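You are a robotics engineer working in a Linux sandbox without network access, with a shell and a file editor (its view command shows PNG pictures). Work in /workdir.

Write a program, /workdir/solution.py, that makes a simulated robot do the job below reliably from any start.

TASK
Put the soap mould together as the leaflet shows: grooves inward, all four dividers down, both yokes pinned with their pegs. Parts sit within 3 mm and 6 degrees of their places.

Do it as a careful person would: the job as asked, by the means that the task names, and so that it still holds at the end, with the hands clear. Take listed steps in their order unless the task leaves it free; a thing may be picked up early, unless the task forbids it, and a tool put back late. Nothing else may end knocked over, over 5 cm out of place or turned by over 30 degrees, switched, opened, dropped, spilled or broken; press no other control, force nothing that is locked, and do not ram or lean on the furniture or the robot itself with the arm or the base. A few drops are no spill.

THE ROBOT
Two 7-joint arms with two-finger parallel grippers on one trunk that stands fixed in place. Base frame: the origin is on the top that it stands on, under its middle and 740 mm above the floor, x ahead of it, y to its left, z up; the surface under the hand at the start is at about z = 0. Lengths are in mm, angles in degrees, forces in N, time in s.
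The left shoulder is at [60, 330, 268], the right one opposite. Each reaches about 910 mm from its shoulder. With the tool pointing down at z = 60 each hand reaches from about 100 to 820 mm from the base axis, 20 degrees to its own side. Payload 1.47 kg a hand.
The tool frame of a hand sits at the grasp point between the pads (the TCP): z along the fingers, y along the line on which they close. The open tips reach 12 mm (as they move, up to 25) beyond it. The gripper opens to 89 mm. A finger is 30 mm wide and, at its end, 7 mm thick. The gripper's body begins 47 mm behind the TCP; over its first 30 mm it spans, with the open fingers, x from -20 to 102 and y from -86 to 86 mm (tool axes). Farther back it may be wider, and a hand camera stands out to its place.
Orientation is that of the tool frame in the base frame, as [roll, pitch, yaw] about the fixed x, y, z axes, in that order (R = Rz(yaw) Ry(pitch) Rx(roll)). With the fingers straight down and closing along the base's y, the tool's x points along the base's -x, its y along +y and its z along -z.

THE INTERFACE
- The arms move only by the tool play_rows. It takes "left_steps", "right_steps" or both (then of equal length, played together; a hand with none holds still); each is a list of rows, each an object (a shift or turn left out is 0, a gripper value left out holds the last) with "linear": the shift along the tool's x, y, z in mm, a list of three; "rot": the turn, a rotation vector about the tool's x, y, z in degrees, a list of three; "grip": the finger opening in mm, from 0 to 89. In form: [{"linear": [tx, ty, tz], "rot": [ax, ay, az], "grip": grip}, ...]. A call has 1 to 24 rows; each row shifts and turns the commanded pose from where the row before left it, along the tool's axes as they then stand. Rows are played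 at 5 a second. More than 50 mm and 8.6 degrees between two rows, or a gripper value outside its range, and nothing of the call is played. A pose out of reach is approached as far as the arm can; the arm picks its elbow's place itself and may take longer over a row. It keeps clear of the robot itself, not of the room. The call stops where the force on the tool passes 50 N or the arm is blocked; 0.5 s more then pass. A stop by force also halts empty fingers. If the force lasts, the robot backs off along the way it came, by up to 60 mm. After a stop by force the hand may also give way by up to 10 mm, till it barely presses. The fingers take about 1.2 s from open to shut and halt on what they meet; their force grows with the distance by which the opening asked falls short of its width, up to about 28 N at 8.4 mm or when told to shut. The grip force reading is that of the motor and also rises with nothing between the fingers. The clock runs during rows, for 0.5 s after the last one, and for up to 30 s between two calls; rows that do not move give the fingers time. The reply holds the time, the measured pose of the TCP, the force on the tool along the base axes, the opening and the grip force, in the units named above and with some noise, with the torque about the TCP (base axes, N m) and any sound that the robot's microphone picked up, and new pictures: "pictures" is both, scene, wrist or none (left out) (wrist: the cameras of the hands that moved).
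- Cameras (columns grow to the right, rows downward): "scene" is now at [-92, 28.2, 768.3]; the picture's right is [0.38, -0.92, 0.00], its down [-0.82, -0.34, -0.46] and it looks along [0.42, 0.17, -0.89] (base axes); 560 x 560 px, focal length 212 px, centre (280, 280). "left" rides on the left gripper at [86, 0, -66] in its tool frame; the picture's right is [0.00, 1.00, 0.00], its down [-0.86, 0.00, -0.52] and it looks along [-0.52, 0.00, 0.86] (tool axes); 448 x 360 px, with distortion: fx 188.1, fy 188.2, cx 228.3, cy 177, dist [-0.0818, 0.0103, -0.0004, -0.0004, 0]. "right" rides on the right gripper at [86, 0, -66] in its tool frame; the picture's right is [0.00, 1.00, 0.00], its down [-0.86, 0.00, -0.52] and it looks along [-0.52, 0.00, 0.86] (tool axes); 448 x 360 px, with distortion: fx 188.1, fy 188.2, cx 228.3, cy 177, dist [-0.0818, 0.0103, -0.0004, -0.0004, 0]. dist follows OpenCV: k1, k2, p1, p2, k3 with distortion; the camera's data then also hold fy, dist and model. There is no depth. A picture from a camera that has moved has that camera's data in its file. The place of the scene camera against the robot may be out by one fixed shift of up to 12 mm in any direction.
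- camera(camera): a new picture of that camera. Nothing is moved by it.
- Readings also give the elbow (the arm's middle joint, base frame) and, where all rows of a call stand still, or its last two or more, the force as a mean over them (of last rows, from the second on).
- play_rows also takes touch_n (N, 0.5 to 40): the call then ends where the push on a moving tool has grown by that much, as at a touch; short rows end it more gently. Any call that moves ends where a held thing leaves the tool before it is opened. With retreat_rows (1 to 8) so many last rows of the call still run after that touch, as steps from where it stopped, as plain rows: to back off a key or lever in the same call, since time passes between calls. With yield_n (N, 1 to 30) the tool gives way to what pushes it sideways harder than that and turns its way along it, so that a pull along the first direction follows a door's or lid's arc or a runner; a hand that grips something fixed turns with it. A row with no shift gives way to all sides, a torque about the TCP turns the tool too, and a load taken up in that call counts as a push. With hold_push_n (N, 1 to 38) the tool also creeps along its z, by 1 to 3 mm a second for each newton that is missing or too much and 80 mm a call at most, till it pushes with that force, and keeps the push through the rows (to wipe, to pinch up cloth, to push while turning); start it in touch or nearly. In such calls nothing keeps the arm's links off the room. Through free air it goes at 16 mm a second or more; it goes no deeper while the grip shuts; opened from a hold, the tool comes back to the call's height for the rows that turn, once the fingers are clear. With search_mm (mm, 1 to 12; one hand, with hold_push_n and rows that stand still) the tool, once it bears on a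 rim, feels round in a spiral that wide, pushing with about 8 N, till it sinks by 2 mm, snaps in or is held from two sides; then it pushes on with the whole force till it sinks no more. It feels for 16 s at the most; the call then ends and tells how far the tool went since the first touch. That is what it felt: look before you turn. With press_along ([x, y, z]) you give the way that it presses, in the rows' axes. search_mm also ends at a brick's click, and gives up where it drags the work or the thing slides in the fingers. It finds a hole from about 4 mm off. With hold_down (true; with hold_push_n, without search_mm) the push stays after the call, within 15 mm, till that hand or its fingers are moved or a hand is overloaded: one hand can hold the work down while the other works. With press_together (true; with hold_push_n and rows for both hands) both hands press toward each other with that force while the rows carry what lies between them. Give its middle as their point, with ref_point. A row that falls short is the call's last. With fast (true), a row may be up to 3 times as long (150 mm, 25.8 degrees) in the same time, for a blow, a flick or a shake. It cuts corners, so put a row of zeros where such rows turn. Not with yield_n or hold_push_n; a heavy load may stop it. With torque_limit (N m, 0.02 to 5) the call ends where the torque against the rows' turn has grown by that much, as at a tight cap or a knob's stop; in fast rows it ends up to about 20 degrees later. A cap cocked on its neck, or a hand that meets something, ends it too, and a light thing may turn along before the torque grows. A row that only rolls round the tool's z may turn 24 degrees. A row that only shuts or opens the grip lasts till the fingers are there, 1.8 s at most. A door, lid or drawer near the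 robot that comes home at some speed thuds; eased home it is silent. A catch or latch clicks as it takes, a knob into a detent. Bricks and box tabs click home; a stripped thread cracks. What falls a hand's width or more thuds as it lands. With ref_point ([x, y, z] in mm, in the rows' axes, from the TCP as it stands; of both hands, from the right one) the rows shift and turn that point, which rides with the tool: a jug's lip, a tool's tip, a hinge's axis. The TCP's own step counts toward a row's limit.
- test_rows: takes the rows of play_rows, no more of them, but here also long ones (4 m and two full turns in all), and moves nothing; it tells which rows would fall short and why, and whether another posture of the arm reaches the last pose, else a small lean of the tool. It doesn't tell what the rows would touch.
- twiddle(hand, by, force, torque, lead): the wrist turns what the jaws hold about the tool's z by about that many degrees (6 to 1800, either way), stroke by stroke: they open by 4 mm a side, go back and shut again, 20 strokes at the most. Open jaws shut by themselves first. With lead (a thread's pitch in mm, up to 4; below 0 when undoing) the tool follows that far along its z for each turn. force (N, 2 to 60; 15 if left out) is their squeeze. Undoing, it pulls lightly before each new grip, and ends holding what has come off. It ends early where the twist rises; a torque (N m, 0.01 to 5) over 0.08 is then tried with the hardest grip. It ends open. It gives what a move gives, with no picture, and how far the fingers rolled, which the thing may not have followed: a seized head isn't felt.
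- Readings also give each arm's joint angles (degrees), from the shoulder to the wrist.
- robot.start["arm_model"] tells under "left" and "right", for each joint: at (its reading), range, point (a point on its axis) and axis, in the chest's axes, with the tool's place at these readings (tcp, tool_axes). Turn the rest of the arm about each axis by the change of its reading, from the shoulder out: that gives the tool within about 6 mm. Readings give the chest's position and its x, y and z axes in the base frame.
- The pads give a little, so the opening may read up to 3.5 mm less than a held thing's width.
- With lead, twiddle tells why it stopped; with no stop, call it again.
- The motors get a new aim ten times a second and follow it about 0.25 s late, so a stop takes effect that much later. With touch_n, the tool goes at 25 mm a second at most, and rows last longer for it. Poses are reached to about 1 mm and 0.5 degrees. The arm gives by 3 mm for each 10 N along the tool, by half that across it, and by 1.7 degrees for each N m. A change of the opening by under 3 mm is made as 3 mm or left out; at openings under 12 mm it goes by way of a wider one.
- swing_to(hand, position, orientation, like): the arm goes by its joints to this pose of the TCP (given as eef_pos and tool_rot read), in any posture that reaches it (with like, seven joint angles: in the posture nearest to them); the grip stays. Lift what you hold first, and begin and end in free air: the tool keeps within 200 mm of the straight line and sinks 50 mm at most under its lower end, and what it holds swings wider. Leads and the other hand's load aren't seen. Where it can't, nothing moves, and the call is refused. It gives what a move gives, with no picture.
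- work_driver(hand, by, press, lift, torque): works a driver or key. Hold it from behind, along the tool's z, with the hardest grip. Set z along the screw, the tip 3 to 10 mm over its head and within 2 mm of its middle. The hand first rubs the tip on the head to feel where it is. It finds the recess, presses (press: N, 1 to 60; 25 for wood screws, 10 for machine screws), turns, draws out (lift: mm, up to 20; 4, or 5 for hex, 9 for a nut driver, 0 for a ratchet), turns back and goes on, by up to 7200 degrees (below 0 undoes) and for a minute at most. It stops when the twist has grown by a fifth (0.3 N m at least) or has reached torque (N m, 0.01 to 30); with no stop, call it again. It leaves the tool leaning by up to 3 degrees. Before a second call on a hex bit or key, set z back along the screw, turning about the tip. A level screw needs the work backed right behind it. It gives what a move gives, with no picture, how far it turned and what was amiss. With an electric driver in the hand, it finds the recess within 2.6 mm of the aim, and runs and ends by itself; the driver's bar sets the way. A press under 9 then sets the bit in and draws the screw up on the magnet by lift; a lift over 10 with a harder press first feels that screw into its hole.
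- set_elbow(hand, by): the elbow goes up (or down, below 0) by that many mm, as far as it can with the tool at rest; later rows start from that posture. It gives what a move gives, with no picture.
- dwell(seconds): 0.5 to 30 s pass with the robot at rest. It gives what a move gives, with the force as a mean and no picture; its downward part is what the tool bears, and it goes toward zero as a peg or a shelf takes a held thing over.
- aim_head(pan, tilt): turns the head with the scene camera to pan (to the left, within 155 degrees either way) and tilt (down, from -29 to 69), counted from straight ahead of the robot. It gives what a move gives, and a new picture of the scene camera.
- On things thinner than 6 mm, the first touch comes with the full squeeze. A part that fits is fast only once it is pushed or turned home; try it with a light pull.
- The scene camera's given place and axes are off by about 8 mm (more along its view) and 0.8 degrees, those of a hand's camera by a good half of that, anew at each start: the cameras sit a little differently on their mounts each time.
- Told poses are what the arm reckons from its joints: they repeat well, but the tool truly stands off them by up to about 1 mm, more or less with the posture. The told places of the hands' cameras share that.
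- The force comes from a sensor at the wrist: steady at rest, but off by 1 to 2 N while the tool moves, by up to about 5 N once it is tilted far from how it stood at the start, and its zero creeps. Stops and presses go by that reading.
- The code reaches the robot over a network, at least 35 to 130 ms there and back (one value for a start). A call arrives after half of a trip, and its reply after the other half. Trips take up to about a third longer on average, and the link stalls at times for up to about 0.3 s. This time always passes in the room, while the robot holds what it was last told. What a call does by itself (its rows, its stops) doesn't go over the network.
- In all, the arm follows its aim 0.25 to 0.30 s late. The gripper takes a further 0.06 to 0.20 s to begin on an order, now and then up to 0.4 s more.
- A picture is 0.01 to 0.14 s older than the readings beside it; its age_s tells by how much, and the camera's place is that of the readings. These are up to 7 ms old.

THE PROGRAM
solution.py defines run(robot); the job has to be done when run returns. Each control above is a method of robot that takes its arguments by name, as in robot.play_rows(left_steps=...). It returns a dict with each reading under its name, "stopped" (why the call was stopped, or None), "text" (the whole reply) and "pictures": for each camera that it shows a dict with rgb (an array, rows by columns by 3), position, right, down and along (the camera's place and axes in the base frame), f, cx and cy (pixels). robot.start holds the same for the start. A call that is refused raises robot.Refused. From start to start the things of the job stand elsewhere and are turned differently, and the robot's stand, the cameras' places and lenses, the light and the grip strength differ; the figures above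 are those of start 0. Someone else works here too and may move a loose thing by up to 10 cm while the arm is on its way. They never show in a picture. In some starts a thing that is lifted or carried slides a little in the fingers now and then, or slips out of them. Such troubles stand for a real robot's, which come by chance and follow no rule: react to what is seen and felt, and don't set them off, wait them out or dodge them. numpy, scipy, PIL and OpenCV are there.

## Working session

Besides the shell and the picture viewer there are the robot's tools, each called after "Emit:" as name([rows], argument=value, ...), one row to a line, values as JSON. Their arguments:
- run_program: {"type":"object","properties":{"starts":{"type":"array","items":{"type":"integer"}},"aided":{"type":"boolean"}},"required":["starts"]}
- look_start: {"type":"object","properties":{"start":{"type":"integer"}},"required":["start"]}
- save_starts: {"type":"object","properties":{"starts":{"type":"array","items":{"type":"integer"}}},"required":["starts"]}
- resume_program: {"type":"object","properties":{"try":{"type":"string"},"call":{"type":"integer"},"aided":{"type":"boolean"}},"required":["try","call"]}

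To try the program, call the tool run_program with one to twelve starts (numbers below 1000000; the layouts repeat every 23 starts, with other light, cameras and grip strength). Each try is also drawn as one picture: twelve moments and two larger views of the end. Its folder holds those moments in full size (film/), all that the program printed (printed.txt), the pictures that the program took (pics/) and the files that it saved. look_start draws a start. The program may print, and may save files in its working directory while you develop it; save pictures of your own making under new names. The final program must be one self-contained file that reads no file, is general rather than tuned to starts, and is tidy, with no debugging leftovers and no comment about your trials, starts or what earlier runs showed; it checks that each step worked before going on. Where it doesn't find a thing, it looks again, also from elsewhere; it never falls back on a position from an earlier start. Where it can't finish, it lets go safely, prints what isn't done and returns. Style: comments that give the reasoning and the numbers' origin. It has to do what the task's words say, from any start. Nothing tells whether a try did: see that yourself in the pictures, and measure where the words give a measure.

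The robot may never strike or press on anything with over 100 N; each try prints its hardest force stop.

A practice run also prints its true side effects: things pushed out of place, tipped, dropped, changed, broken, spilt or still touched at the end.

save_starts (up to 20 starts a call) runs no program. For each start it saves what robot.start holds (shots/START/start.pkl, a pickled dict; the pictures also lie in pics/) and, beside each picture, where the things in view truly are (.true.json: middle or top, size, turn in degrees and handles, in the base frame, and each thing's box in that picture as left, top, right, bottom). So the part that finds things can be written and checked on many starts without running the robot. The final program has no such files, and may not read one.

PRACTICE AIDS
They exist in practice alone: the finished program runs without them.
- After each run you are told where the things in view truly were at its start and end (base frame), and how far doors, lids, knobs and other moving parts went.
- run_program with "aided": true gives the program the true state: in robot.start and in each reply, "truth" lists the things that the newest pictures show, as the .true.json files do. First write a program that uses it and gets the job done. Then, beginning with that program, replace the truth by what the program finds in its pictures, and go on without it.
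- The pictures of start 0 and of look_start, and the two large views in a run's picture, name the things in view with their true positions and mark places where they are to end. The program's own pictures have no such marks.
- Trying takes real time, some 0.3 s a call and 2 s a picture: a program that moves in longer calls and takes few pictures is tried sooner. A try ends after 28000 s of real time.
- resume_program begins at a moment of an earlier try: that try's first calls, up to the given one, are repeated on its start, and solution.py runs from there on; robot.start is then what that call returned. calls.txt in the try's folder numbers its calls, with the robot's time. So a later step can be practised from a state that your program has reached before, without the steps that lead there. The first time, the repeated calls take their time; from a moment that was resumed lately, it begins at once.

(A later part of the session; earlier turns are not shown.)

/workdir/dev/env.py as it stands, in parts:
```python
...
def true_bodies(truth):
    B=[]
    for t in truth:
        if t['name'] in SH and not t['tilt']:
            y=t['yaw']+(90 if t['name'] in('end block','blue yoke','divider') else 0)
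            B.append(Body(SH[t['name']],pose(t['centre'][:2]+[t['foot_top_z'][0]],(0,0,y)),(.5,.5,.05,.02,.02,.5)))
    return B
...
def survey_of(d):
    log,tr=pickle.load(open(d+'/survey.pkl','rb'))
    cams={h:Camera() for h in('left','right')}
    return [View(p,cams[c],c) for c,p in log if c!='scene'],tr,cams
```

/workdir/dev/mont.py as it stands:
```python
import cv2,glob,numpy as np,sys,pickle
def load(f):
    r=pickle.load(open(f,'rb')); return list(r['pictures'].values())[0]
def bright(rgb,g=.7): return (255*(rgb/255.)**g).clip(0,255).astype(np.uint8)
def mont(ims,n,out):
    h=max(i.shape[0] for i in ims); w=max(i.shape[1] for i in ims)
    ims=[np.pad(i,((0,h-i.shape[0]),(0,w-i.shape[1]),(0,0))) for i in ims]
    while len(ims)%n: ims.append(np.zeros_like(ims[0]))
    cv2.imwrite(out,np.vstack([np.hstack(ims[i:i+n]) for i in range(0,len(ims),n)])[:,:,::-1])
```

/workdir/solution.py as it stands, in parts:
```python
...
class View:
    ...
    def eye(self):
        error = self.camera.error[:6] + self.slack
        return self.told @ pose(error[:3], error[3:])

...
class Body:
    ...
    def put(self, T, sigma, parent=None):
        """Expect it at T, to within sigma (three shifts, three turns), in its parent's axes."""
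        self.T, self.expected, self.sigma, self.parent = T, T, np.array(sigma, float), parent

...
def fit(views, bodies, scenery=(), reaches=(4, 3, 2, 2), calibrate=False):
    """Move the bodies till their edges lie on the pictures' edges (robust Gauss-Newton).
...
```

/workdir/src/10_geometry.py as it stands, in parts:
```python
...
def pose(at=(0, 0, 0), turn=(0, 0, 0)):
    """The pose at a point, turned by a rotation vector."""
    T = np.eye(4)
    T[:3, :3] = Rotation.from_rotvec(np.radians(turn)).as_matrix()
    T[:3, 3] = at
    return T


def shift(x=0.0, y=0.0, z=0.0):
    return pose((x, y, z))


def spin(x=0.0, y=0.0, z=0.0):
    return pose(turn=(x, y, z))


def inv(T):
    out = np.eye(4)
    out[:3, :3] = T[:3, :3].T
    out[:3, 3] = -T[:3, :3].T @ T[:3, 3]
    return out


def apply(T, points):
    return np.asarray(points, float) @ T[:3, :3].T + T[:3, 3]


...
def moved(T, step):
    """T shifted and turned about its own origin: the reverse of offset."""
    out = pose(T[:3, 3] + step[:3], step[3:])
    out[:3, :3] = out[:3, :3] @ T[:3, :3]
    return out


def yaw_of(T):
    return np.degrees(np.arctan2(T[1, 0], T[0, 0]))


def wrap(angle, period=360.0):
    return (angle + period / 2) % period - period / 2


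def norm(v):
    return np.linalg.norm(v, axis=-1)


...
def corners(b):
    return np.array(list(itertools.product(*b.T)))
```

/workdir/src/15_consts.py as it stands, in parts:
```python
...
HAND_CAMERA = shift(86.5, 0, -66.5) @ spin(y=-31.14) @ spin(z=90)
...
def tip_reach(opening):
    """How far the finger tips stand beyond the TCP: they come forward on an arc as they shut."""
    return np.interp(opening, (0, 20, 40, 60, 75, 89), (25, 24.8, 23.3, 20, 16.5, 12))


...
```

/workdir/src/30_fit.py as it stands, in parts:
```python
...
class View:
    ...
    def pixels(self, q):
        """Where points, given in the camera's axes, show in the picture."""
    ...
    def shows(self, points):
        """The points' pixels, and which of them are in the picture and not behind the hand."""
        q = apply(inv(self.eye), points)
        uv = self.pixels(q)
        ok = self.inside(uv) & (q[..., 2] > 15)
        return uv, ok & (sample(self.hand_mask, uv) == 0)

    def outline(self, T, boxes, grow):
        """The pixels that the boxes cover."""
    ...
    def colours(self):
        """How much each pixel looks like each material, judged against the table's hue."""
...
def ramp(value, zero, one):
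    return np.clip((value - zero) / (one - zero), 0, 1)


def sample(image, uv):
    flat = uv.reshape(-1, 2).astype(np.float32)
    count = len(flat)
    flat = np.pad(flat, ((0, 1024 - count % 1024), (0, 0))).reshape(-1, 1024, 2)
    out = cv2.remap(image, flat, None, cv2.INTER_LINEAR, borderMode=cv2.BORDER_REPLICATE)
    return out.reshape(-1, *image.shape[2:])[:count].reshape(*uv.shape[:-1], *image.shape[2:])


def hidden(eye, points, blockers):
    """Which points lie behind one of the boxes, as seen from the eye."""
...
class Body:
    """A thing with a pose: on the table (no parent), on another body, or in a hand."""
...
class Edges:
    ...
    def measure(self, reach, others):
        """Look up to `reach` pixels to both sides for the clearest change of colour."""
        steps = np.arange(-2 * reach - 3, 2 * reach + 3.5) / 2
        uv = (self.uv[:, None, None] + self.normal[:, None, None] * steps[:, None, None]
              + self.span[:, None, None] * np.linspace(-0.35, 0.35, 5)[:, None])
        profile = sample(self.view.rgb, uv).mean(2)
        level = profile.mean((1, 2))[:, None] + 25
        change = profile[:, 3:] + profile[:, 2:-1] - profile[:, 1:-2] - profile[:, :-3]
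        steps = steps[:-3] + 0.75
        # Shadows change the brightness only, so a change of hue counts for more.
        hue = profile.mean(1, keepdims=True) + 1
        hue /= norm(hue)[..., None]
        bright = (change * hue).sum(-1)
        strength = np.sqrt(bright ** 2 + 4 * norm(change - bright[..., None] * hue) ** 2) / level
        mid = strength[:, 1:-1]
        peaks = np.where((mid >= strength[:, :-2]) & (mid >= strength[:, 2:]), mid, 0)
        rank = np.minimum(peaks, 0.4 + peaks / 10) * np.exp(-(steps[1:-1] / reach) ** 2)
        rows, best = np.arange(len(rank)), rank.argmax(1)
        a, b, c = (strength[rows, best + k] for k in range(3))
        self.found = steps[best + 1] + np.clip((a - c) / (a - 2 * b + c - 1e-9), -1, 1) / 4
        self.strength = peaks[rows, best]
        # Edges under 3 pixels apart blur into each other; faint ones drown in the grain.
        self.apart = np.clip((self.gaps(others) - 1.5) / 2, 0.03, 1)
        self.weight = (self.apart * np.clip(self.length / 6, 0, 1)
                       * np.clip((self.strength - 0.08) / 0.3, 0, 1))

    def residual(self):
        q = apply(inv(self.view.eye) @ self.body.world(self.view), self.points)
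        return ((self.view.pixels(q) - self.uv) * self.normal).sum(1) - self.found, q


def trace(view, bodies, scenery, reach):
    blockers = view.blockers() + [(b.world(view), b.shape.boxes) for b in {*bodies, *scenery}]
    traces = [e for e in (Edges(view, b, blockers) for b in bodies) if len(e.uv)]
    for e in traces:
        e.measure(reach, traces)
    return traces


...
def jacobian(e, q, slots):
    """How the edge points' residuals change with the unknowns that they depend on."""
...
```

View /workdir/dev/a.png

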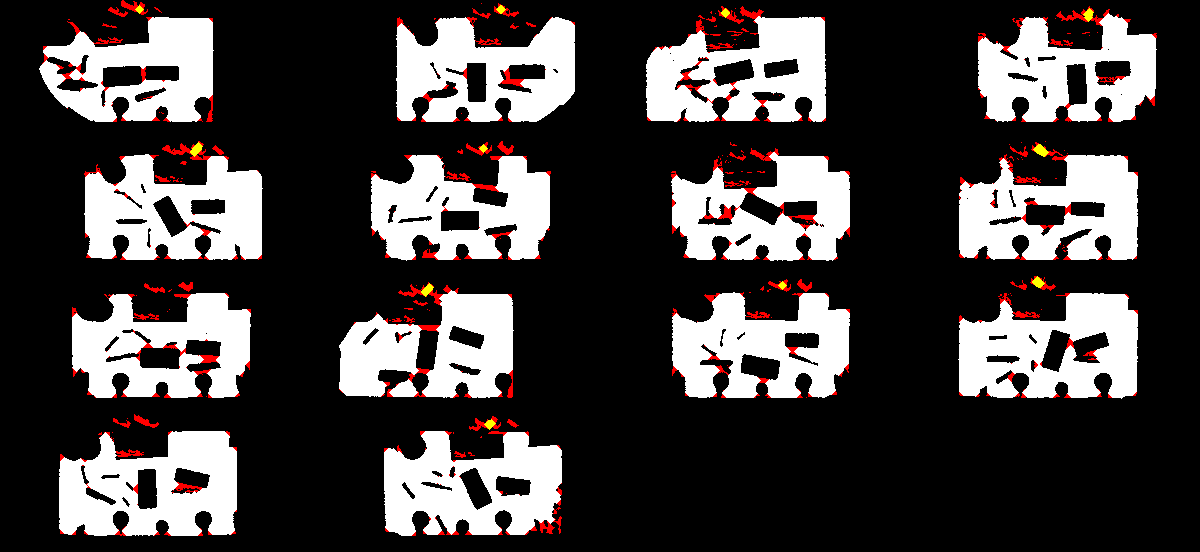

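```bash
cd /workdir; cat > src/35_find.py <<'E'


# ---------------------------------------------------------------- finding things
ON_TABLE = (8, 8, 0.1, 0.03, 0.03, 8)           # a thing that rests there can only slide and turn
IN_HOLDER = (0.5, 0.5, 0.1, 0.7, 0.1, 0.5)
CELL = 3.0                                      # mm; a little more than a survey picture's pixel


def first_calibration(views):
    """Place a camera roughly by its own open fingers, and learn the table's hue in it."""
    camera = views[0].camera
    grey = cv2.GaussianBlur(np.mean([v.rgb for v in views], (0, 3)), (0, 0), 1.0)
    half, tip, t = views[0].opening / 2, tip_reach(views[0].opening), np.linspace(0.15, 0.85, 6)[:, None]
    # The finger's edges that stand against the background, each with the way into the finger.
    rims = [((15, half + 1, tip), (15, half + 7, tip), (-1, 0, -1)),
            ((15, half, tip), (-15, half, tip), (0, 1, -1)),
            ((-15, half, tip), (-15, half, tip - 30), (1, 1, 0)),
            ((15, half + 7, tip), (15, half + 7, tip - 15), (-1, -1, 0))]
    pairs = np.array([[(a + t * np.subtract(b, a) + k * np.array(inward)) * (1, s, 1)
                       for a, b, inward in rims for s in (1, -1)] for k in (0.8, -0.8)])
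    q = apply(inv(HAND_CAMERA), pairs.reshape(2, -1, 3))
    across = np.arange(-14, 14.1)
    shifts = np.array(list(itertools.product(across, across, 2 * across)))
    inner, outer = (sample(np.log(grey + 5), views[0].pixels(side - shifts[:, None])) for side in q)
    # The true fingers are a little rounder than these rims, which the constant makes up for.
    camera.error[:3] = shifts[np.minimum(outer - inner, 0.6).mean(1).argmax()] + (0.3, 0.8, -2.8)
    # Between the arms and before the leaflet, most of what shows is bare table.
    spots = np.array(list(itertools.product(range(130, 480, 10), range(-370, 500, 10), [0])))
    camera.table_hue = np.median(np.concatenate(
        [sample(v.hue, uv[ok]) for v in views for uv, ok in [v.shows(spots)]]), 0)


def lattice(low, high, cell):
    return np.stack(np.meshgrid(*(np.arange(a, b, cell) for a, b in zip(low, high)), indexing='ij'), -1)


def at_height(xy, height):
    return np.concatenate([xy, np.full_like(xy[..., :1], height)], -1)


class Room:
    """The table's extent, and where on it stand big things that are no part of the kit."""
    LOW, HIGH, CELL = np.array([-200.0, -1200.0]), np.array([1000.0, 1400.0]), 6.0

    def __init__(self, views, known=()):
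        xy = lattice(self.LOW, self.HIGH, self.CELL)
        points = at_height(xy, 0)
        bare = np.zeros(xy.shape[:2], bool)
        for view in views:
            uv, ok = view.shows(points)
            wood = cv2.erode(cv2.medianBlur(view.colours['table'], 5), np.ones((3, 3), np.uint8))
            bare |= ok & (sample(wood, uv) > 0.5) & (norm(points - view.eye[:3, 3]) < 800)
        # Specks of the table's colour turn up elsewhere too; the table is the one wide patch.
        wide = ndimage.binary_opening(bare, iterations=5)
        patches = ndimage.label(ndimage.binary_dilation(wide, iterations=7))[0] * wide
        table = patches == np.bincount(patches[wide]).argmax()
        self.low, self.high = xy[table].min(0), xy[table].max(0)
        free = table | (bare & ndimage.binary_dilation(table, iterations=5))
        for body in known:
            local = apply(inv(body.world()), points)
            free |= (np.abs(local[..., :2]) < body.shape.size[:2] / 2 + 10).all(-1)
        # What is left and over 90 mm across is furniture, or the floor beyond the edge.
        cores = ndimage.distance_transform_edt(~free) * self.CELL > 45
        taken = ~free & (ndimage.distance_transform_edt(~cores) * self.CELL < 64)
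        self.space = self.CELL * (ndimage.distance_transform_edt(~taken) - ndimage.distance_transform_edt(taken))

    def space_at(self, xy):
        """The distance from points on the table to the nearest such thing; below zero within one."""
        return sample(self.space.astype(np.float32), ((xy - self.LOW) / self.CELL)[..., ::-1])


class Chart:
    """A region of the table, on which the pictures are laid over one another."""

    def __init__(self, views, low, high, room=None):
        self.views, self.xy = views, lattice(low, high, CELL)
        self.allowed = room.space_at(self.xy) > -10 if room else True

    def share(self, colour, heights, known):
        """How much each cell has that colour at all these heights, leaving out what known things cover."""
        points = np.array([at_height(self.xy, h) for h in heights])
        total, weight = np.zeros((2, *points.shape[:3]), np.float32)
        for view in self.views:
            uv, ok = view.shows(points)
            covered = np.zeros(view.rgb.shape[:2], np.uint8)
            for body in known:
                covered |= view.outline(body.world(view), body.shape.boxes, 2)
            w = (ok & (sample(covered, uv) == 0)) * (400 / norm(points - view.eye[:3, 3])) ** 2
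            total += w * sample(view.colours[colour], uv)
            weight += w
        return (total / (weight + 0.05)).min(0) * self.allowed

    def candidates(self, shape, rest, known, count):
        """The likeliest poses for a shape lying as in `rest`: its colour inside, another around."""
        extent = apply(rest, corners(shape.bounds))
        half, middle = np.ptp(extent, axis=0)[:2] / 2, extent.mean(0)
        # Only a cell right under the thing has its colour at both the foot and the top of its bulk.
        bulk = apply(rest, max(shape.boxes, key=lambda b: np.prod(b[1] - b[0])))[:, 2]
        share = self.share(shape.colour, np.interp((0.15, 0.85), (0, 1), bulk), known)
        span = CELL * int((norm(half) + 30) / CELL)
        grid = lattice((-span, -span), (span + 1, span + 1), CELL)
        yaws = np.arange(0, 180, np.clip(300 / half.max(), 2, 30))
        scores = []
        for yaw in yaws:
            beyond = (np.abs(grid @ spin(z=yaw)[:2, :2]) - half).max(-1)
            inside, around = ramp(beyond, 1, -2), ramp(np.abs(beyond - 9), 9, 6)
            kernel = inside / inside.sum() - around / around.sum()
            scores.append(cv2.filter2D(share, -1, kernel.astype(np.float32), borderType=cv2.BORDER_CONSTANT))
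        best, turn = np.max(scores, 0), np.argmax(scores, 0)
        for _ in range(count):
            if best.max() < 0.1:
                return
            cell = np.unravel_index(best.argmax(), best.shape)
            for half_turn in (0, 180):
                yield pose((*self.xy[cell], 0), (0, 0, yaws[turn[cell]] + half_turn)) @ shift(*-middle[:2]) @ rest
            best[norm(self.xy - self.xy[cell]) < max(20, half.max() / 2)] = 0


def agreement(traces):
    """The share of the edges' length along which the pictures do have an edge."""
    hit = total = 0.0
    for e in traces:
        weight = e.apart * np.minimum(e.length, 6)
        hit += (weight * ramp(e.strength, 0.08, 0.25) * ramp(np.abs(e.residual()[0]), 1.0, 0.5)).sum()
        total += weight.sum()
    return hit / (total + 10)


def likeness(views, body, scenery):
    """How much the pictures have the body's colour where they should show it."""
    grid = np.array(list(itertools.product((0.15, 0.5, 0.85), repeat=3)))
    boxes = body.shape.boxes
    points = (boxes[:, :1] + grid * (boxes[:, 1:] - boxes[:, :1])).reshape(-1, 3)
    volume = np.repeat(np.prod(boxes[:, 1] - boxes[:, 0], 1), len(grid))
    hit = total = 0.0
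    for view in views:
        world = apply(body.world(view), points)
        uv, ok = view.shows(world)
        ok &= ~hidden(view.eye[:3, 3], world, [(b.world(view), b.shape.boxes) for b in scenery if b is not body])
        weight = ok * volume / volume.sum() * (400 / norm(world - view.eye[:3, 3])) ** 2
        hit += (weight * sample(view.colours[body.shape.colour], uv)).sum()
        total += weight.sum()
    return hit / (total + 0.02)


def family(body, bodies):
    """A body and all that rests on it."""
    return [body] + [b for b in bodies if b.root is body and b is not body]


def settle(views, body, bodies, reaches=(4, 3, 2)):
    """Fit one body with what it carries, and say from 0 to 1 how well the pictures match it."""
    traces = fit(views, family(body, bodies), bodies, reaches, only=body)
    return agreement(traces) * likeness(views, body, bodies)


def search(chart, body, bodies, rests=(np.eye(4),)):
    """Try the body at the chart's likeliest places; leave it at the best, and return that match."""
    others = [b for b in bodies if b.root is not body]
    best = 0.0, body.T
    for rest in rests:
        for T in chart.candidates(body.shape, rest, others, 4):
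            body.put(T, ON_TABLE)
            best = max(best, (settle(chart.views, body, bodies), body.T), key=lambda b: b[0])
    body.put(best[1], ON_TABLE)
    return best[0]
E
cd dev; cat > det.py <<'E'
from env import *
LY=shift(z=9)@spin(y=90)@shift(z=-25)
def one(d):
    t0=time.time()
    V,tr,cams=survey_of(d);B=true_bodies(tr)
    for h in cams: first_calibration([v for v in V if v.hand==h])
    e0=[c.error.copy() for c in cams.values()]
    room=Room(V)
    ch=Chart(V,room.low,room.high);known=[];out=[]
    for sh in(BASE,HOLDER,SIDE,SIDE,YOKE,YOKE,END,END,PEG,PEG):
        b=Body(sh,np.eye(4),ON_TABLE)
        kids=[Body(DIVIDER,pose((x,0,HOLDER_FLOOR),(0,0,90)),IN_HOLDER,b) for x in HOLDER_X] if sh is HOLDER else []
        s=search(ch,b,known+kids,[np.eye(4)]+[LY]*(sh is PEG));known+=[b]+kids
        if len(known) in(6,10):
            fit(V,known,reaches=(3,2,2),calibrate=True)
            room=Room(V,known);ch=Chart(V,room.low,room.high,room)
        t=min([t for t in B if t.shape is sh],key=lambda t:norm(b.T[:3,3]-t.T[:3,3]))
        out.append('%s %.2f/%.0f/%.0f'%(sh.name[:4],s,norm(b.T[:3,3]-t.T[:3,3]),0 if sh is PEG else wrap(yaw_of(b.T)-yaw_of(t.T),360 if sh in(SIDE,HOLDER) else 180)))
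    for sh in(YOKE,END,PEG): out.append('x%.2f'%search(ch,Body(sh,np.eye(4),ON_TABLE),known))
    fit(V,known,reaches=(3,2,2),calibrate=True)
    print(d[-8:],room.low,room.high,[t['centre'][1]+250 for t in tr if t['name']=='soap pot'],'%.1fs'%(time.time()-t0),'\n  ',' '.join(out),flush=True)
    return np.dstack([(room.space>0)*255,np.clip(room.space*2,0,255),room.space*0]).astype(np.uint8)[::-1,::-1]
from multiprocessing import Pool
cv2.setNumThreads(0)
mont(Pool(2).map(one,sorted(glob.glob('../runs/00[78]_start*'))),4,'a.png')
E
OMP_NUM_THREADS=1 python det.py
```

```text
8_start0 [ -74. -504.] [808. 924.] [940.0] 19.4s 
   moul 0.78/1/0 divi 0.67/1/-0 groo 0.71/1/0 groo 0.36/4/4 yoke 0.83/0/-0 yoke 0.78/1/0 end  0.82/1/-0 end  0.77/1/0 peg 0.76/0/0 peg 0.65/0/0 x0.17 x0.11 x0.17
_start12 [ -74. -408.] [ 760. 1014.] [] 19.6s 
   moul 0.64/2/1 divi 0.70/1/0 groo 0.40/5/-3 groo 0.39/9/-4 yoke 0.86/2/-0 yoke 0.79/2/0 end  0.86/1/-1 end  0.75/2/-1 peg 0.79/0/0 peg 0.66/2/0 x0.11 x0.12 x0.19
8_start1 [ -74. -756.] [838. 672.] [690.0] 16.6s 
   moul 0.54/1/0 divi 0.50/0/-0 groo 0.68/2/1 groo 0.34/16/-0 yoke 0.88/1/-0 yoke 0.85/2/-0 end  0.76/1/0 end  0.72/1/0 peg 0.68/1/0 peg 0.66/1/0 x0.11 x0.22 x0.18
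_start17 [ -74. -906.] [766. 528.] [540.0] 18.9s 
   moul 0.64/3/0 divi 0.60/1/0 groo 0.70/1/0 groo 0.67/1/1 yoke 0.89/0/0 yoke 0.89/1/1 end  0.87/1/0 end  0.86/1/1 peg 0.74/2/0 peg 0.62/2/0 x0.06 x0.25 x0.27
_start10 [ -74. -804.] [766. 624.] [640.0] 18.2s 
   moul 0.49/2/-1 divi 0.60/1/0 groo 0.72/1/0 groo 0.62/2/-180 yoke 0.84/1/-0 yoke 0.77/2/0 end  0.90/1/-0 end  0.83/1/-0 peg 0.75/1/0 peg 0.64/0/0 x0.08 x0.37 x0.11
_start20 [ -80. -702.] [802. 720.] [740.0] 16.9s 
   moul 0.52/2/1 divi 0.44/1/-0 groo 0.74/2/0 groo 0.72/2/-0 yoke 0.93/2/-0 yoke 0.79/2/-0 end  0.83/1/0 end  0.83/2/0 peg 0.75/1/0 peg 0.53/295/0 x0.13 x0.24 x0.14
8_start2 [ -74. -708.] [862. 720.] [740.0] 17.7s 
   moul 0.69/2/0 divi 0.79/1/0 groo 0.82/1/-0 groo 0.75/2/-0 yoke 0.93/1/0 yoke 0.79/2/0 end  0.86/1/0 end  0.40/8/-16 peg 0.72/1/0 peg 0.65/0/0 x0.07 x0.25 x0.22
8_start3 [ -74. -606.] [760. 828.] [840.0] 18.5s 
   moul 0.68/2/-1 divi 0.71/1/-0 groo 0.72/1/-0 groo 0.43/2/179 yoke 0.91/1/-0 yoke 0.89/1/-1 end  0.81/1/0 end  0.78/0/0 peg 0.72/1/0 peg 0.56/2/0 x0.16 x0.23 x0.15
8_start4 [ -74. -702.] [760. 720.] [740.0] 16.9s 
   moul 0.59/3/0 divi 0.58/1/0 groo 0.81/1/0 groo 0.74/0/0 yoke 0.93/1/0 yoke 0.91/0/-0 end  0.88/1/-0 end  0.84/1/0 peg 0.79/0/0 peg 0.76/1/0 x0.09 x0.33 x0.26
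8_start6 [ -74. -702.] [760. 720.] [740.0] 17.7s 
   moul 0.40/5/-1 divi 0.56/1/0 groo 0.69/2/0 groo 0.67/1/0 yoke 0.83/1/-0 yoke 0.77/1/-0 end  0.75/2/-1 end  0.70/1/-1 peg 0.68/1/0 peg 0.50/2/0 x0.09 x0.23 x0.26
8_start5 [ -74. -414.] [ 790. 1020.] [] 18.3s 
   moul 0.60/1/-1 divi 0.66/0/0 groo 0.72/1/-1 groo 0.27/16/179 yoke 0.70/3/0 yoke 0.13/196/5 end  0.72/2/-0 end  0.70/2/-1 peg 0.60/1/0 peg 0.59/0/0 x0.11 x0.14 x0.17
8_start7 [ -74. -606.] [760. 828.] [840.0] 18.2s 
   moul 0.72/2/-0 divi 0.68/1/0 groo 0.74/1/0 groo 0.23/69/-0 yoke 0.89/1/1 yoke 0.77/1/0 end  0.80/1/-0 end  0.75/1/0 peg 0.18/439/0 peg 0.15/436/0 x0.10 x0.19 x0.13
8_start8 [ -74. -606.] [760. 822.] [840.0] 17.7s 
   moul 0.72/2/0 divi 0.65/1/0 groo 0.74/0/-0 groo 0.64/1/-0 yoke 0.86/1/-0 yoke 0.75/0/0 end  0.87/1/-0 end  0.83/0/-1 peg 0.59/1/0 peg 0.58/1/0 x0.10 x0.10 x0.16
8_start9 [ -74. -804.] [760. 624.] [640.0] 17.7s 
   moul 0.69/2/0 divi 0.77/1/-0 groo 0.63/2/-0 groo 0.10/54/-1 yoke 0.90/2/0 yoke 0.81/2/-0 end  0.85/2/-1 end  0.85/1/1 peg 0.78/1/0 peg 0.69/1/0 x0.06 x0.29 x0.13
```

View /workdir/dev/a.png

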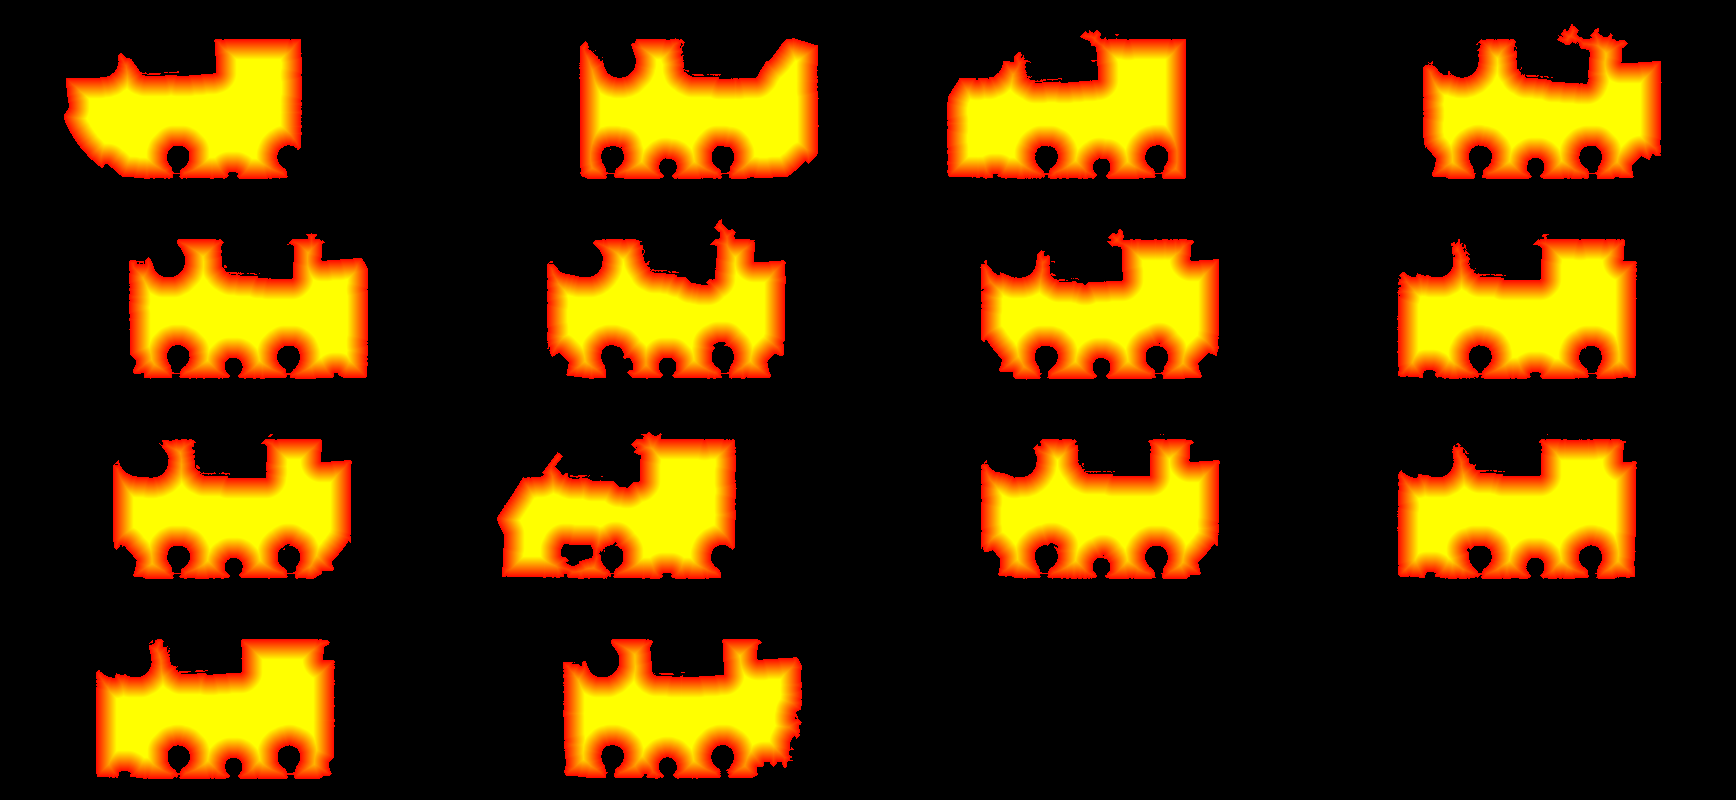

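```bash
cd /workdir/dev; cat > v1.py <<'E'
from env import *
ims=[]
for d in ['007_start12','008_start7','008_start9','008_start5']:
    V,tr,cams=survey_of('../runs/'+d);B=true_bodies(tr)
    for h in cams: first_calibration([v for v in V if v.hand==h])
    for b in B:
        if b.shape is SIDE:
            c=b.T[:2,3];ch=Chart(V,c-(110,190),c+(110,190))
            row=[]
            for hs in([10],[33],[56],[10,56]):
                s=ch.share('ochre',hs,[x for x in B if x.shape in(BASE,HOLDER,DIVIDER)])
                im=np.dstack([s*255]*3).astype(np.uint8).copy()
                p=(apply(b.T,[(-130,-8,0),(130,-8,0),(130,8,0),(-130,8,0)])[:,:2]-(c-(110,190)))/3
                im=cv2.resize(im,None,fx=2,fy=2,interpolation=0);cv2.polylines(im,[(p[:,::-1]*2+1).astype(np.int32)],True,(255,0,0))
                ims.append(im)
mont(ims,4,'a.png')
E
python v1.py
```

```text
(no output)
```

View /workdir/dev/a.png

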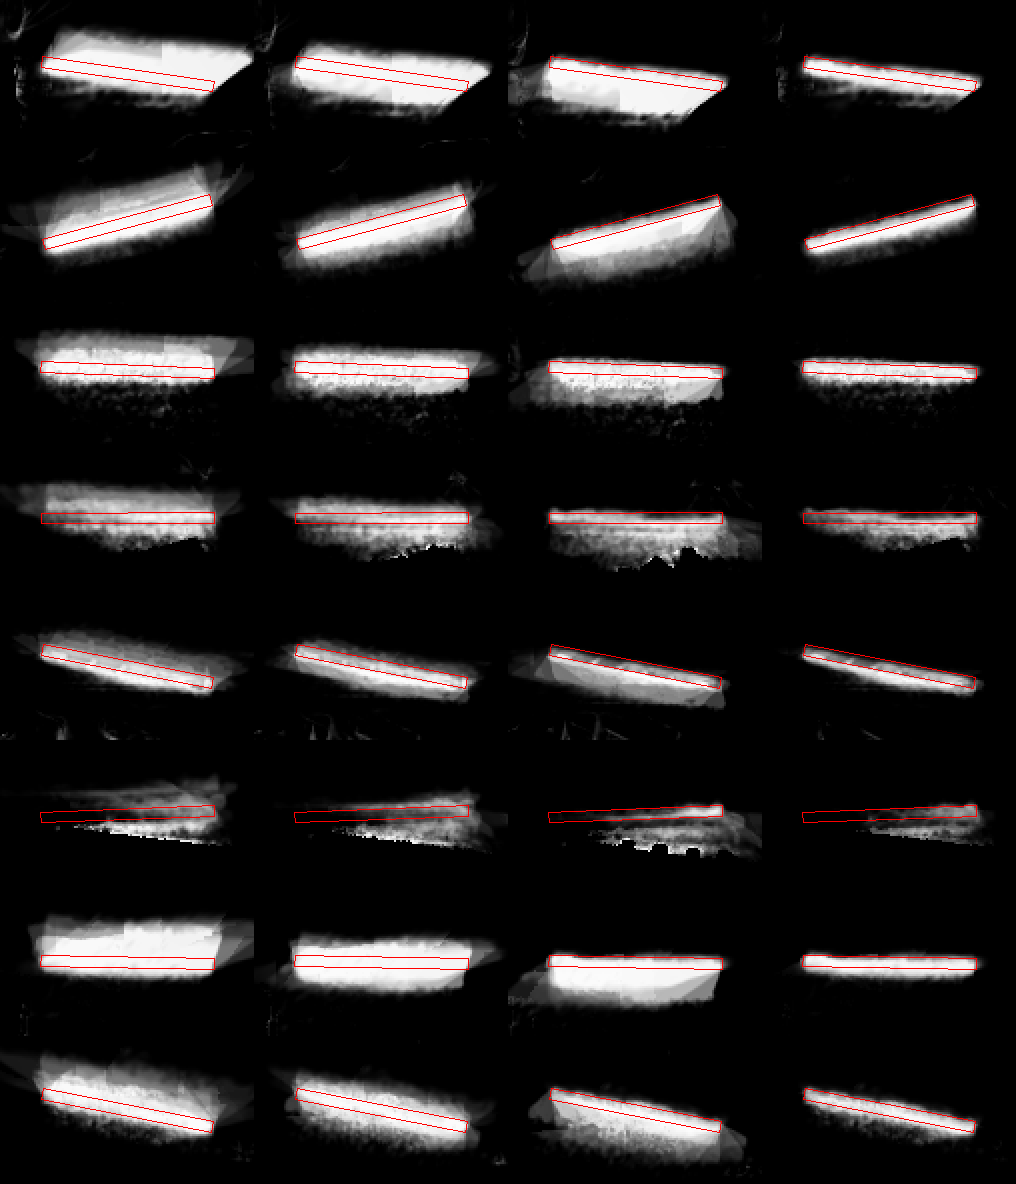

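```bash
cd /workdir; python - <<'E'
p='src/30_fit.py'; s=open(p).read()
s=s.replace('''        self.strength = peaks[rows, best]
''','''        self.peaks, self.strength = peaks, peaks[rows, best]
''')
s+='''

def sweep(views, body, shown, scenery, reach=14):
    """Try a grid of poses in the body's three loosest ways, and leave it where most edges match.

    The fine fit only finds the nearest edge, which may be the wrong one of several side by side.
    """
    traces = [e for view in views for e in trace(view, shown, scenery, reach)]
    if not traces:
        return
    ways = np.argsort(body.sigma)[3:]
    J = np.concatenate([jacobian(e, e.residual()[1], {body: np.arange(6)})[1][:, ways] for e in traces])
    weight = np.concatenate([e.apart * np.minimum(e.length, 6) for e in traces])
    peaks = np.concatenate([ramp(e.peaks, 0.08, 0.4) for e in traces])
    peaks = np.pad(cv2.dilate(peaks, np.ones((1, 3), np.uint8)), ((0, 0), (1, 1)))
    peaks = cv2.GaussianBlur(peaks, (5, 1), 0.8)
    rows = np.flatnonzero(weight > 1)
    rows = rows[::len(rows) // 500 + 1]
    # About one pixel from step to step, out to one and a half sigma.
    spans = 1.5 * body.sigma[ways]
    counts = np.clip(spans * np.percentile(np.abs(J), 90, axis=0), 1, 12).astype(int)
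    steps = np.array(list(itertools.product(*(np.linspace(-s, s, 2 * n + 1) for s, n in zip(spans, counts)))))
    columns = np.clip(np.rint(2 * steps @ J[rows].T + (peaks.shape[1] - 1) / 2), 0, peaks.shape[1] - 1)
    score = peaks[rows, columns.astype(int)] @ weight[rows]
    step = np.zeros(6)
    step[ways] = steps[np.argmax((score + 1) * (1 - 0.03 * norm(steps / spans)))]
    body.T = moved(body.T, step)
'''
open(p,'w').write(s)
p='src/35_find.py'; s=open(p).read()
s=s.replace('''def settle(views, body, bodies, reaches=(4, 3, 2)):''','''def settle(views, body, bodies):''')
s=s.replace('''    traces = fit(views, family(body, bodies), bodies, reaches, only=body)
''','''    sweep(views, body, family(body, bodies), bodies)
    traces = fit(views, family(body, bodies), bodies, (3, 2), only=body)
''')
s=s.replace('''over 90 mm across''','over 120 mm across').replace("self.CELL > 45","self.CELL > 60").replace("self.CELL < 64","self.CELL < 85")
open(p,'w').write(s)
E
cd dev; OMP_NUM_THREADS=1 python det.py
```

```text
8_start0 [ -74. -504.] [808. 924.] [940.0] 18.4s 
   moul 0.78/1/0 divi 0.67/1/-0 groo 0.75/1/-0 groo 0.71/1/0 yoke 0.83/0/-0 yoke 0.78/1/-0 end  0.82/1/-0 end  0.76/1/0 peg 0.75/1/0 peg 0.65/0/0 x0.12 x0.30 x0.15
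_start12 [ -74. -408.] [ 760. 1020.] [] 19.3s 
   moul 0.64/2/1 divi 0.70/1/0 groo 0.77/1/-1 groo 0.69/2/0 yoke 0.86/2/-0 yoke 0.79/2/0 end  0.85/1/-1 end  0.80/2/-0 peg 0.79/0/0 peg 0.66/2/0 x0.14 x0.22 x0.19
8_start1 [ -74. -756.] [838. 672.] [690.0] 17.2s 
   moul 0.55/1/0 divi 0.50/0/-0 groo 0.68/2/1 groo 0.47/1/-0 yoke 0.88/1/-0 yoke 0.85/2/-0 end  0.76/1/0 end  0.72/1/0 peg 0.68/1/0 peg 0.67/1/0 x0.10 x0.22 x0.19
_start17 [ -74. -906.] [766. 528.] [540.0] 19.8s 
   moul 0.64/3/0 divi 0.60/1/0 groo 0.72/1/0 groo 0.66/1/1 yoke 0.89/1/1 yoke 0.88/1/0 end  0.87/1/0 end  0.86/1/1 peg 0.74/2/0 peg 0.63/2/0 x0.06 x0.38 x0.31
_start10 [ -74. -804.] [766. 624.] [640.0] 17.8s 
   moul 0.48/2/-1 divi 0.60/1/0 groo 0.72/1/-0 groo 0.72/1/0 yoke 0.85/1/-0 yoke 0.77/2/0 end  0.90/1/-0 end  0.83/1/-0 peg 0.75/1/0 peg 0.59/0/0 x0.07 x0.35 x0.11
_start20 [ -80. -702.] [802. 720.] [740.0] 16.6s 
   moul 0.53/2/0 divi 0.49/1/-0 groo 0.71/2/-0 groo 0.71/2/0 yoke 0.86/2/-0 yoke 0.71/2/-0 end  0.83/1/0 end  0.83/2/0 peg 0.71/1/0 peg 0.51/294/0 x0.09 x0.31 x0.18
8_start2 [ -74. -708.] [862. 720.] [740.0] 16.6s 
   moul 0.69/2/0 divi 0.79/1/0 groo 0.82/1/-0 groo 0.75/2/-0 yoke 0.93/1/0 yoke 0.79/2/0 end  0.86/1/0 end  0.79/1/-0 peg 0.72/1/0 peg 0.65/0/0 x0.09 x0.33 x0.22
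8_start3 [ -74. -606.] [760. 828.] [840.0] 17.9s 
   moul 0.68/2/-1 divi 0.71/1/-0 groo 0.75/2/0 groo 0.73/1/-0 yoke 0.91/1/-0 yoke 0.89/1/-1 end  0.82/1/0 end  0.78/0/0 peg 0.73/1/0 peg 0.57/1/0 x0.14 x0.29 x0.16
8_start4 [ -74. -702.] [760. 720.] [740.0] 16.7s 
   moul 0.59/3/0 divi 0.59/1/0 groo 0.81/1/0 groo 0.74/0/0 yoke 0.93/1/0 yoke 0.91/0/-0 end  0.88/1/-0 end  0.84/1/-0 peg 0.80/0/0 peg 0.76/1/0 x0.08 x0.35 x0.25
8_start6 [ -74. -702.] [760. 720.] [740.0] 17.0s 
   moul 0.40/4/-1 divi 0.47/2/0 groo 0.69/2/0 groo 0.69/2/0 yoke 0.83/1/-0 yoke 0.76/1/-0 end  0.75/2/-1 end  0.69/1/-1 peg 0.66/1/0 peg 0.50/2/0 x0.08 x0.25 x0.16
8_start5 [ -74. -414.] [ 790. 1020.] [] 18.8s 
   moul 0.60/1/-1 divi 0.65/0/0 groo 0.72/1/-1 groo 0.61/1/0 yoke 0.70/3/0 yoke 0.08/183/19 end  0.72/2/-0 end  0.69/2/-1 peg 0.59/0/0 peg 0.57/1/0 x0.46 x0.18 x0.18
8_start7 [ -74. -606.] [760. 828.] [840.0] 18.4s 
   moul 0.72/2/-0 divi 0.68/1/0 groo 0.74/1/0 groo 0.59/1/-0 yoke 0.89/1/1 yoke 0.77/1/0 end  0.79/1/-0 end  0.75/1/0 peg 0.22/439/0 peg 0.20/437/0 x0.12 x0.17 x0.13
8_start8 [ -74. -606.] [760. 822.] [840.0] 17.5s 
   moul 0.72/2/0 divi 0.65/1/0 groo 0.74/0/-0 groo 0.64/1/-0 yoke 0.86/1/-0 yoke 0.76/0/0 end  0.87/1/-0 end  0.83/0/-1 peg 0.60/1/0 peg 0.58/1/0 x0.13 x0.27 x0.16
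8_start9 [ -74. -804.] [760. 624.] [640.0] 18.4s 
   moul 0.69/2/0 divi 0.77/1/-0 groo 0.63/2/-0 groo 0.14/40/-0 yoke 0.90/2/0 yoke 0.82/2/-0 end  0.85/2/-1 end  0.84/1/1 peg 0.79/1/0 peg 0.69/1/0 x0.06 x0.29 x0.22
```

```bash
cd /workdir/dev; cat > v1.py <<'E'
from env import *
ims=[]
for d,idx in [('008_start7',(5,6)),('008_start9',(5,7))]:
    V,tr,cams=survey_of('../runs/'+d);B=true_bodies(tr)
    for h in cams: first_calibration([v for v in V if v.hand==h])
    V=[v for v in V if v.hand=='left'][:4]+[v for v in V if v.hand=='right']
    for i in idx:
        v=V[i];c=v.colours
        ims+=[bright(v.rgb),(np.dstack([c['red']+c['ochre'],c['ochre']+c['green'],c['blue']]).clip(0,1)*255).astype(np.uint8)]
mont(ims,4,'a.png')
E
python v1.py
```

```text
(no output)
```

View /workdir/dev/a.png

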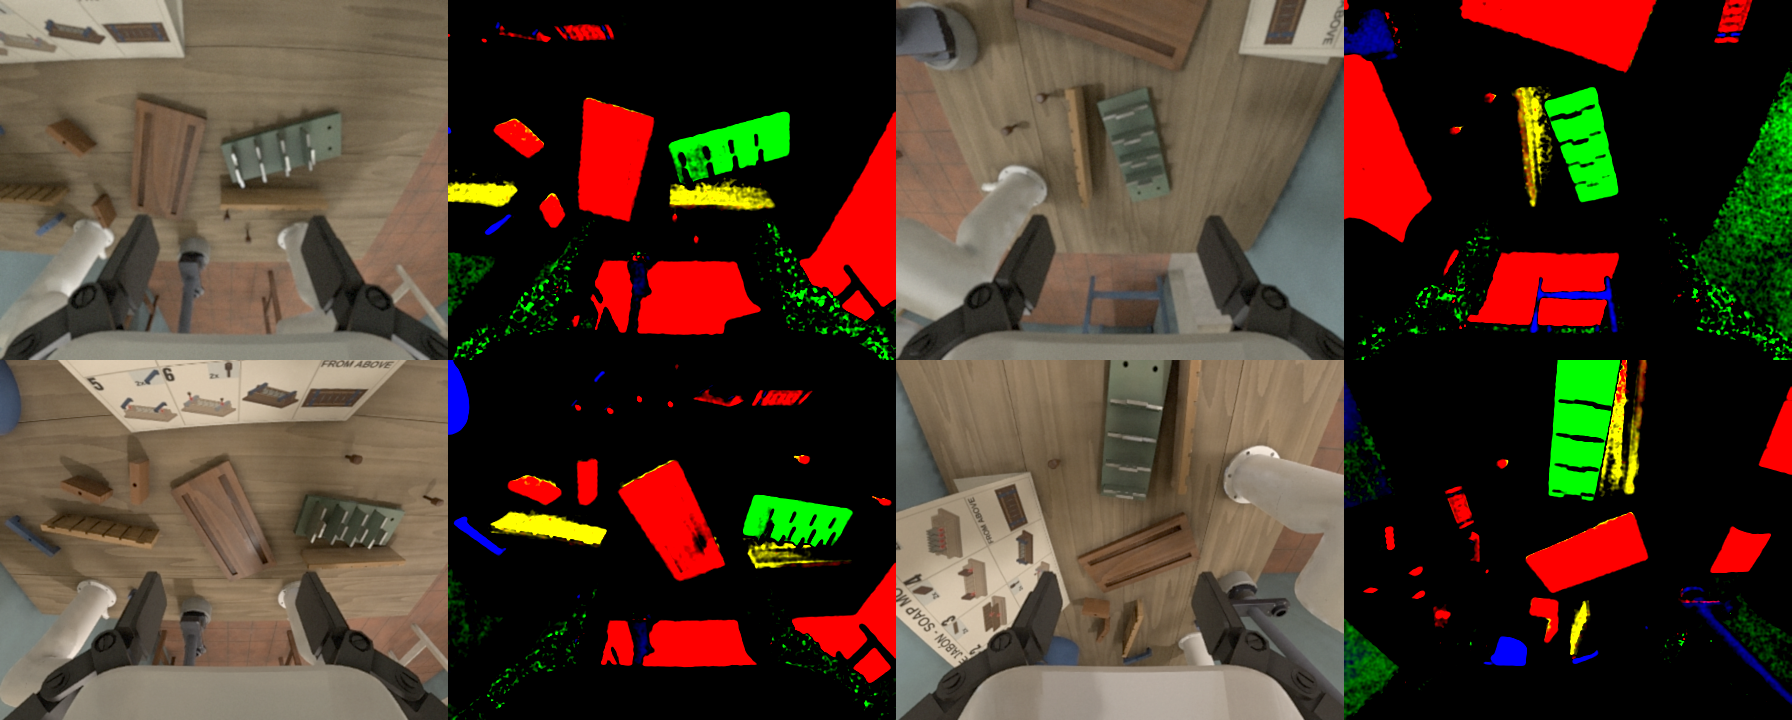

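```bash
cd /workdir; python - <<'E'
p='src/35_find.py'; s=open(p).read()
s=s.replace(".min(0) * self.allowed",".min(0)").replace("best, turn = np.max(scores, 0), np.argmax","best, turn = np.max(scores, 0) * self.allowed, np.argmax")
s=s.replace("    return agreement(traces) * likeness(views, body, bodies)","    return agreement(traces) * np.sqrt(likeness(views, body, bodies))")
a=s.index("        # What is left and over"); b=s.index("class Chart")
s=s[:a]+'''        # What is left on the far half, and is over 120 mm across, is the leaflet or the pot.
        cores = (ndimage.distance_transform_edt(~free) * self.CELL > 60) & (xy[..., 0] > 450)
        taken = ~free & (ndimage.distance_transform_edt(~cores) * self.CELL < 85) & (xy[..., 1] > self.low[1])
        space = ndimage.distance_transform_edt(~taken) - ndimage.distance_transform_edt(taken)
        self.space = (space * self.CELL).astype(np.float32)

    def space_at(self, xy):
        """The distance from points on the table to the nearest such thing; below zero within one."""
        return sample(self.space, ((xy - self.LOW) / self.CELL)[..., ::-1])

    def margin(self, xy):
        """The same, counting the table's edges too."""
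        return np.minimum(self.space_at(xy), np.minimum(xy - self.low, self.high - xy).min(-1))

    def distance(self, points):
        """From points in the air. The pot is 130 mm high; the leaflet, 265, leans back by a half."""
        z = points[:, 2]
        xy = points[:, :2] - np.outer(np.where(z > 140, 0.45 * z, 0), (1, 0))
        return np.maximum(self.space_at(xy), z - 270)


'''+s[b:]
s=s.replace("room.space_at(self.xy) > -10 if room","room.margin(self.xy) > -5 if room")
open(p,'w').write(s)
p='src/10_geometry.py'; s=open(p).read()
s=s.replace("Rotation.from_rotvec(np.radians(turn)).as_matrix()","cv2.Rodrigues(np.radians(turn))[0]")
s+='''

def skin(b, step=15.0):
    """Points spread over a box's faces."""
    grid = np.array(list(itertools.product(
        *(np.linspace(low, high, int(np.ceil((high - low) / step)) + 1) for low, high in b.T))))
    return grid[((grid == b[0]) | (grid == b[1])).any(1)]


def box_distance(points, boxes):
    """From points to the nearest of some boxes; below zero inside one."""
    beyond = np.maximum(boxes[:, 0] - points[:, None], points[:, None] - boxes[:, 1])
    return (norm(np.maximum(beyond, 0)) + np.minimum(beyond.max(-1), 0)).min(1)
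'''
open(p,'w').write(s)
E
cd dev; OMP_NUM_THREADS=1 python det.py | grep -A1 -E "start(5|7|9|20|6|17) "
```

```text
_start17 [ -74. -906.] [766. 528.] [540.0] 18.2s 
   moul 0.65/3/0 divi 0.64/1/0 groo 0.79/1/0 groo 0.71/1/1 yoke 0.91/0/0 yoke 0.90/1/1 end  0.88/1/0 end  0.87/1/1 peg 0.79/2/0 peg 0.71/2/0 x0.09 x0.42 x0.35
--
_start20 [ -80. -702.] [802. 720.] [740.0] 15.6s 
   moul 0.54/2/0 divi 0.51/1/-0 groo 0.79/2/-0 groo 0.74/2/0 yoke 0.88/2/-0 yoke 0.78/2/-0 end  0.86/1/0 end  0.86/2/0 peg 0.75/1/0 peg 0.57/294/0 x0.15 x0.31 x0.28
--
8_start6 [ -74. -702.] [760. 720.] [740.0] 15.7s 
   moul 0.42/4/-1 divi 0.47/2/0 groo 0.75/2/0 groo 0.72/2/0 yoke 0.84/1/-0 yoke 0.80/1/-0 end  0.81/2/-1 end  0.70/1/-1 peg 0.71/1/0 peg 0.60/2/0 x0.16 x0.21 x0.17
8_start5 [ -74. -414.] [ 790. 1020.] [] 17.9s 
   moul 0.60/1/-1 divi 0.67/0/0 groo 0.75/1/-1 groo 0.64/1/0 yoke 0.72/3/0 yoke 0.59/2/0 end  0.73/2/-0 end  0.70/2/-1 peg 0.63/1/0 peg 0.63/1/0 x0.10 x0.21 x0.22
8_start7 [ -74. -606.] [760. 828.] [840.0] 17.4s 
   moul 0.73/2/-0 divi 0.70/1/0 groo 0.76/1/0 groo 0.70/1/-0 yoke 0.89/1/1 yoke 0.85/1/0 end  0.81/1/-0 end  0.78/1/0 peg 0.18/442/0 peg 0.18/443/0 x0.15 x0.21 x0.13
--
8_start9 [ -74. -804.] [760. 624.] [640.0] 16.6s 
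   moul 0.69/2/0 divi 0.78/1/-0 groo 0.73/2/-0 groo 0.24/40/-0 yoke 0.93/2/0 yoke 0.87/2/-0 end  0.85/2/-1 end  0.85/1/1 peg 0.81/1/0 peg 0.74/1/0 x0.10 x0.34 x0.20
```

```bash
cd /workdir; ls runs/005_start1 runs/005_start1/film | head -40; cat runs/008_start1/calls.txt | head -30
```

```text
runs/005_start1:
calls.txt
film
film.png
pics
printed.txt
snap001_left_base.pkl
snap002_left_base.pkl
snap003_left_base.pkl
snap004_left_base.pkl
snap005_left_yoke.pkl
snap006_left_yoke.pkl
snap007_left_yoke.pkl
snap008_left_end.pkl
snap009_left_end.pkl
snap010_left_end.pkl
snap011_left_side.pkl
snap012_left_side.pkl
snap013_left_side.pkl
snap014_right_div.pkl
snap015_right_div.pkl
snap016_right_div.pkl
snap017_right_div.pkl
snap018_right_peg.pkl
snap019_right_peg.pkl
snap020_right_side.pkl
snap021_right_side.pkl
snap022_right_side.pkl
solution.py

runs/005_start1/film:
00_0s.png
01_5s.png
02_19s.png
03_24s.png
04_35s.png
05_42s.png
06_53s.png
07_60s.png
08_72s.png
1 1.2 s play_rows
2 2.4 s play_rows
3 5.8 s swing_to
4 9.5 s swing_to
5 9.6 s camera
6 11.9 s swing_to
7 12.0 s camera
8 15.3 s swing_to
9 15.3 s camera
10 19.0 s swing_to
11 19.0 s camera
12 21.8 s swing_to
13 21.8 s camera
14 24.2 s swing_to
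15 24.2 s camera
16 27.5 s swing_to
17 27.6 s camera
18 31.2 s swing_to
19 31.3 s camera
20 34.0 s swing_to
```

```bash
cd /workdir/dev; cat > v1.py <<'E'
from env import *
V,tr,cams=survey_of('../runs/008_start7');B=true_bodies(tr)
for h in cams: first_calibration([v for v in V if v.hand==h])
known=[b for b in B if b.shape is not PEG]
print([b.T[:3,3] for b in B if b.shape is PEG])
room=Room(V,known);ch=Chart(V,room.low,room.high,room)
for T in list(ch.candidates(PEG,np.eye(4),known,8))[::2]:
    b=Body(PEG,T,ON_TABLE);print(T[:3,3],settle(V,b,known))
s=ch.share('red',[33,46],known)
cv2.imwrite('a.png',cv2.resize((np.dstack([s,s,ch.allowed*.3+s*.7])*255)[::-1,::-1],None,fx=2,fy=2))
E
python v1.py
```

```text
[array([ 172., -106.,    0.]), array([  86., -168.,    0.])]
[ 601. -600.    0.] 0.13033138285035492
[ 559. -600.    0.] 0.06946761505891785
[ 580. -600.    0.] 0.1012231482266606
[ 463. -600.    0.] 0.1271224544793637
[ 442. -600.    0.] 0.10959785638841768
[ 421. -600.    0.] 0.11122386249978759
[ -71. -600.    0.] 0.1535087528934471
[ 400. -600.    0.] 0.047224577357543616[ WARN:0@1.614] global loadsave.cpp:1063 imwrite_ Unsupported depth image for selected encoder is fallbacked to CV_8U.
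```

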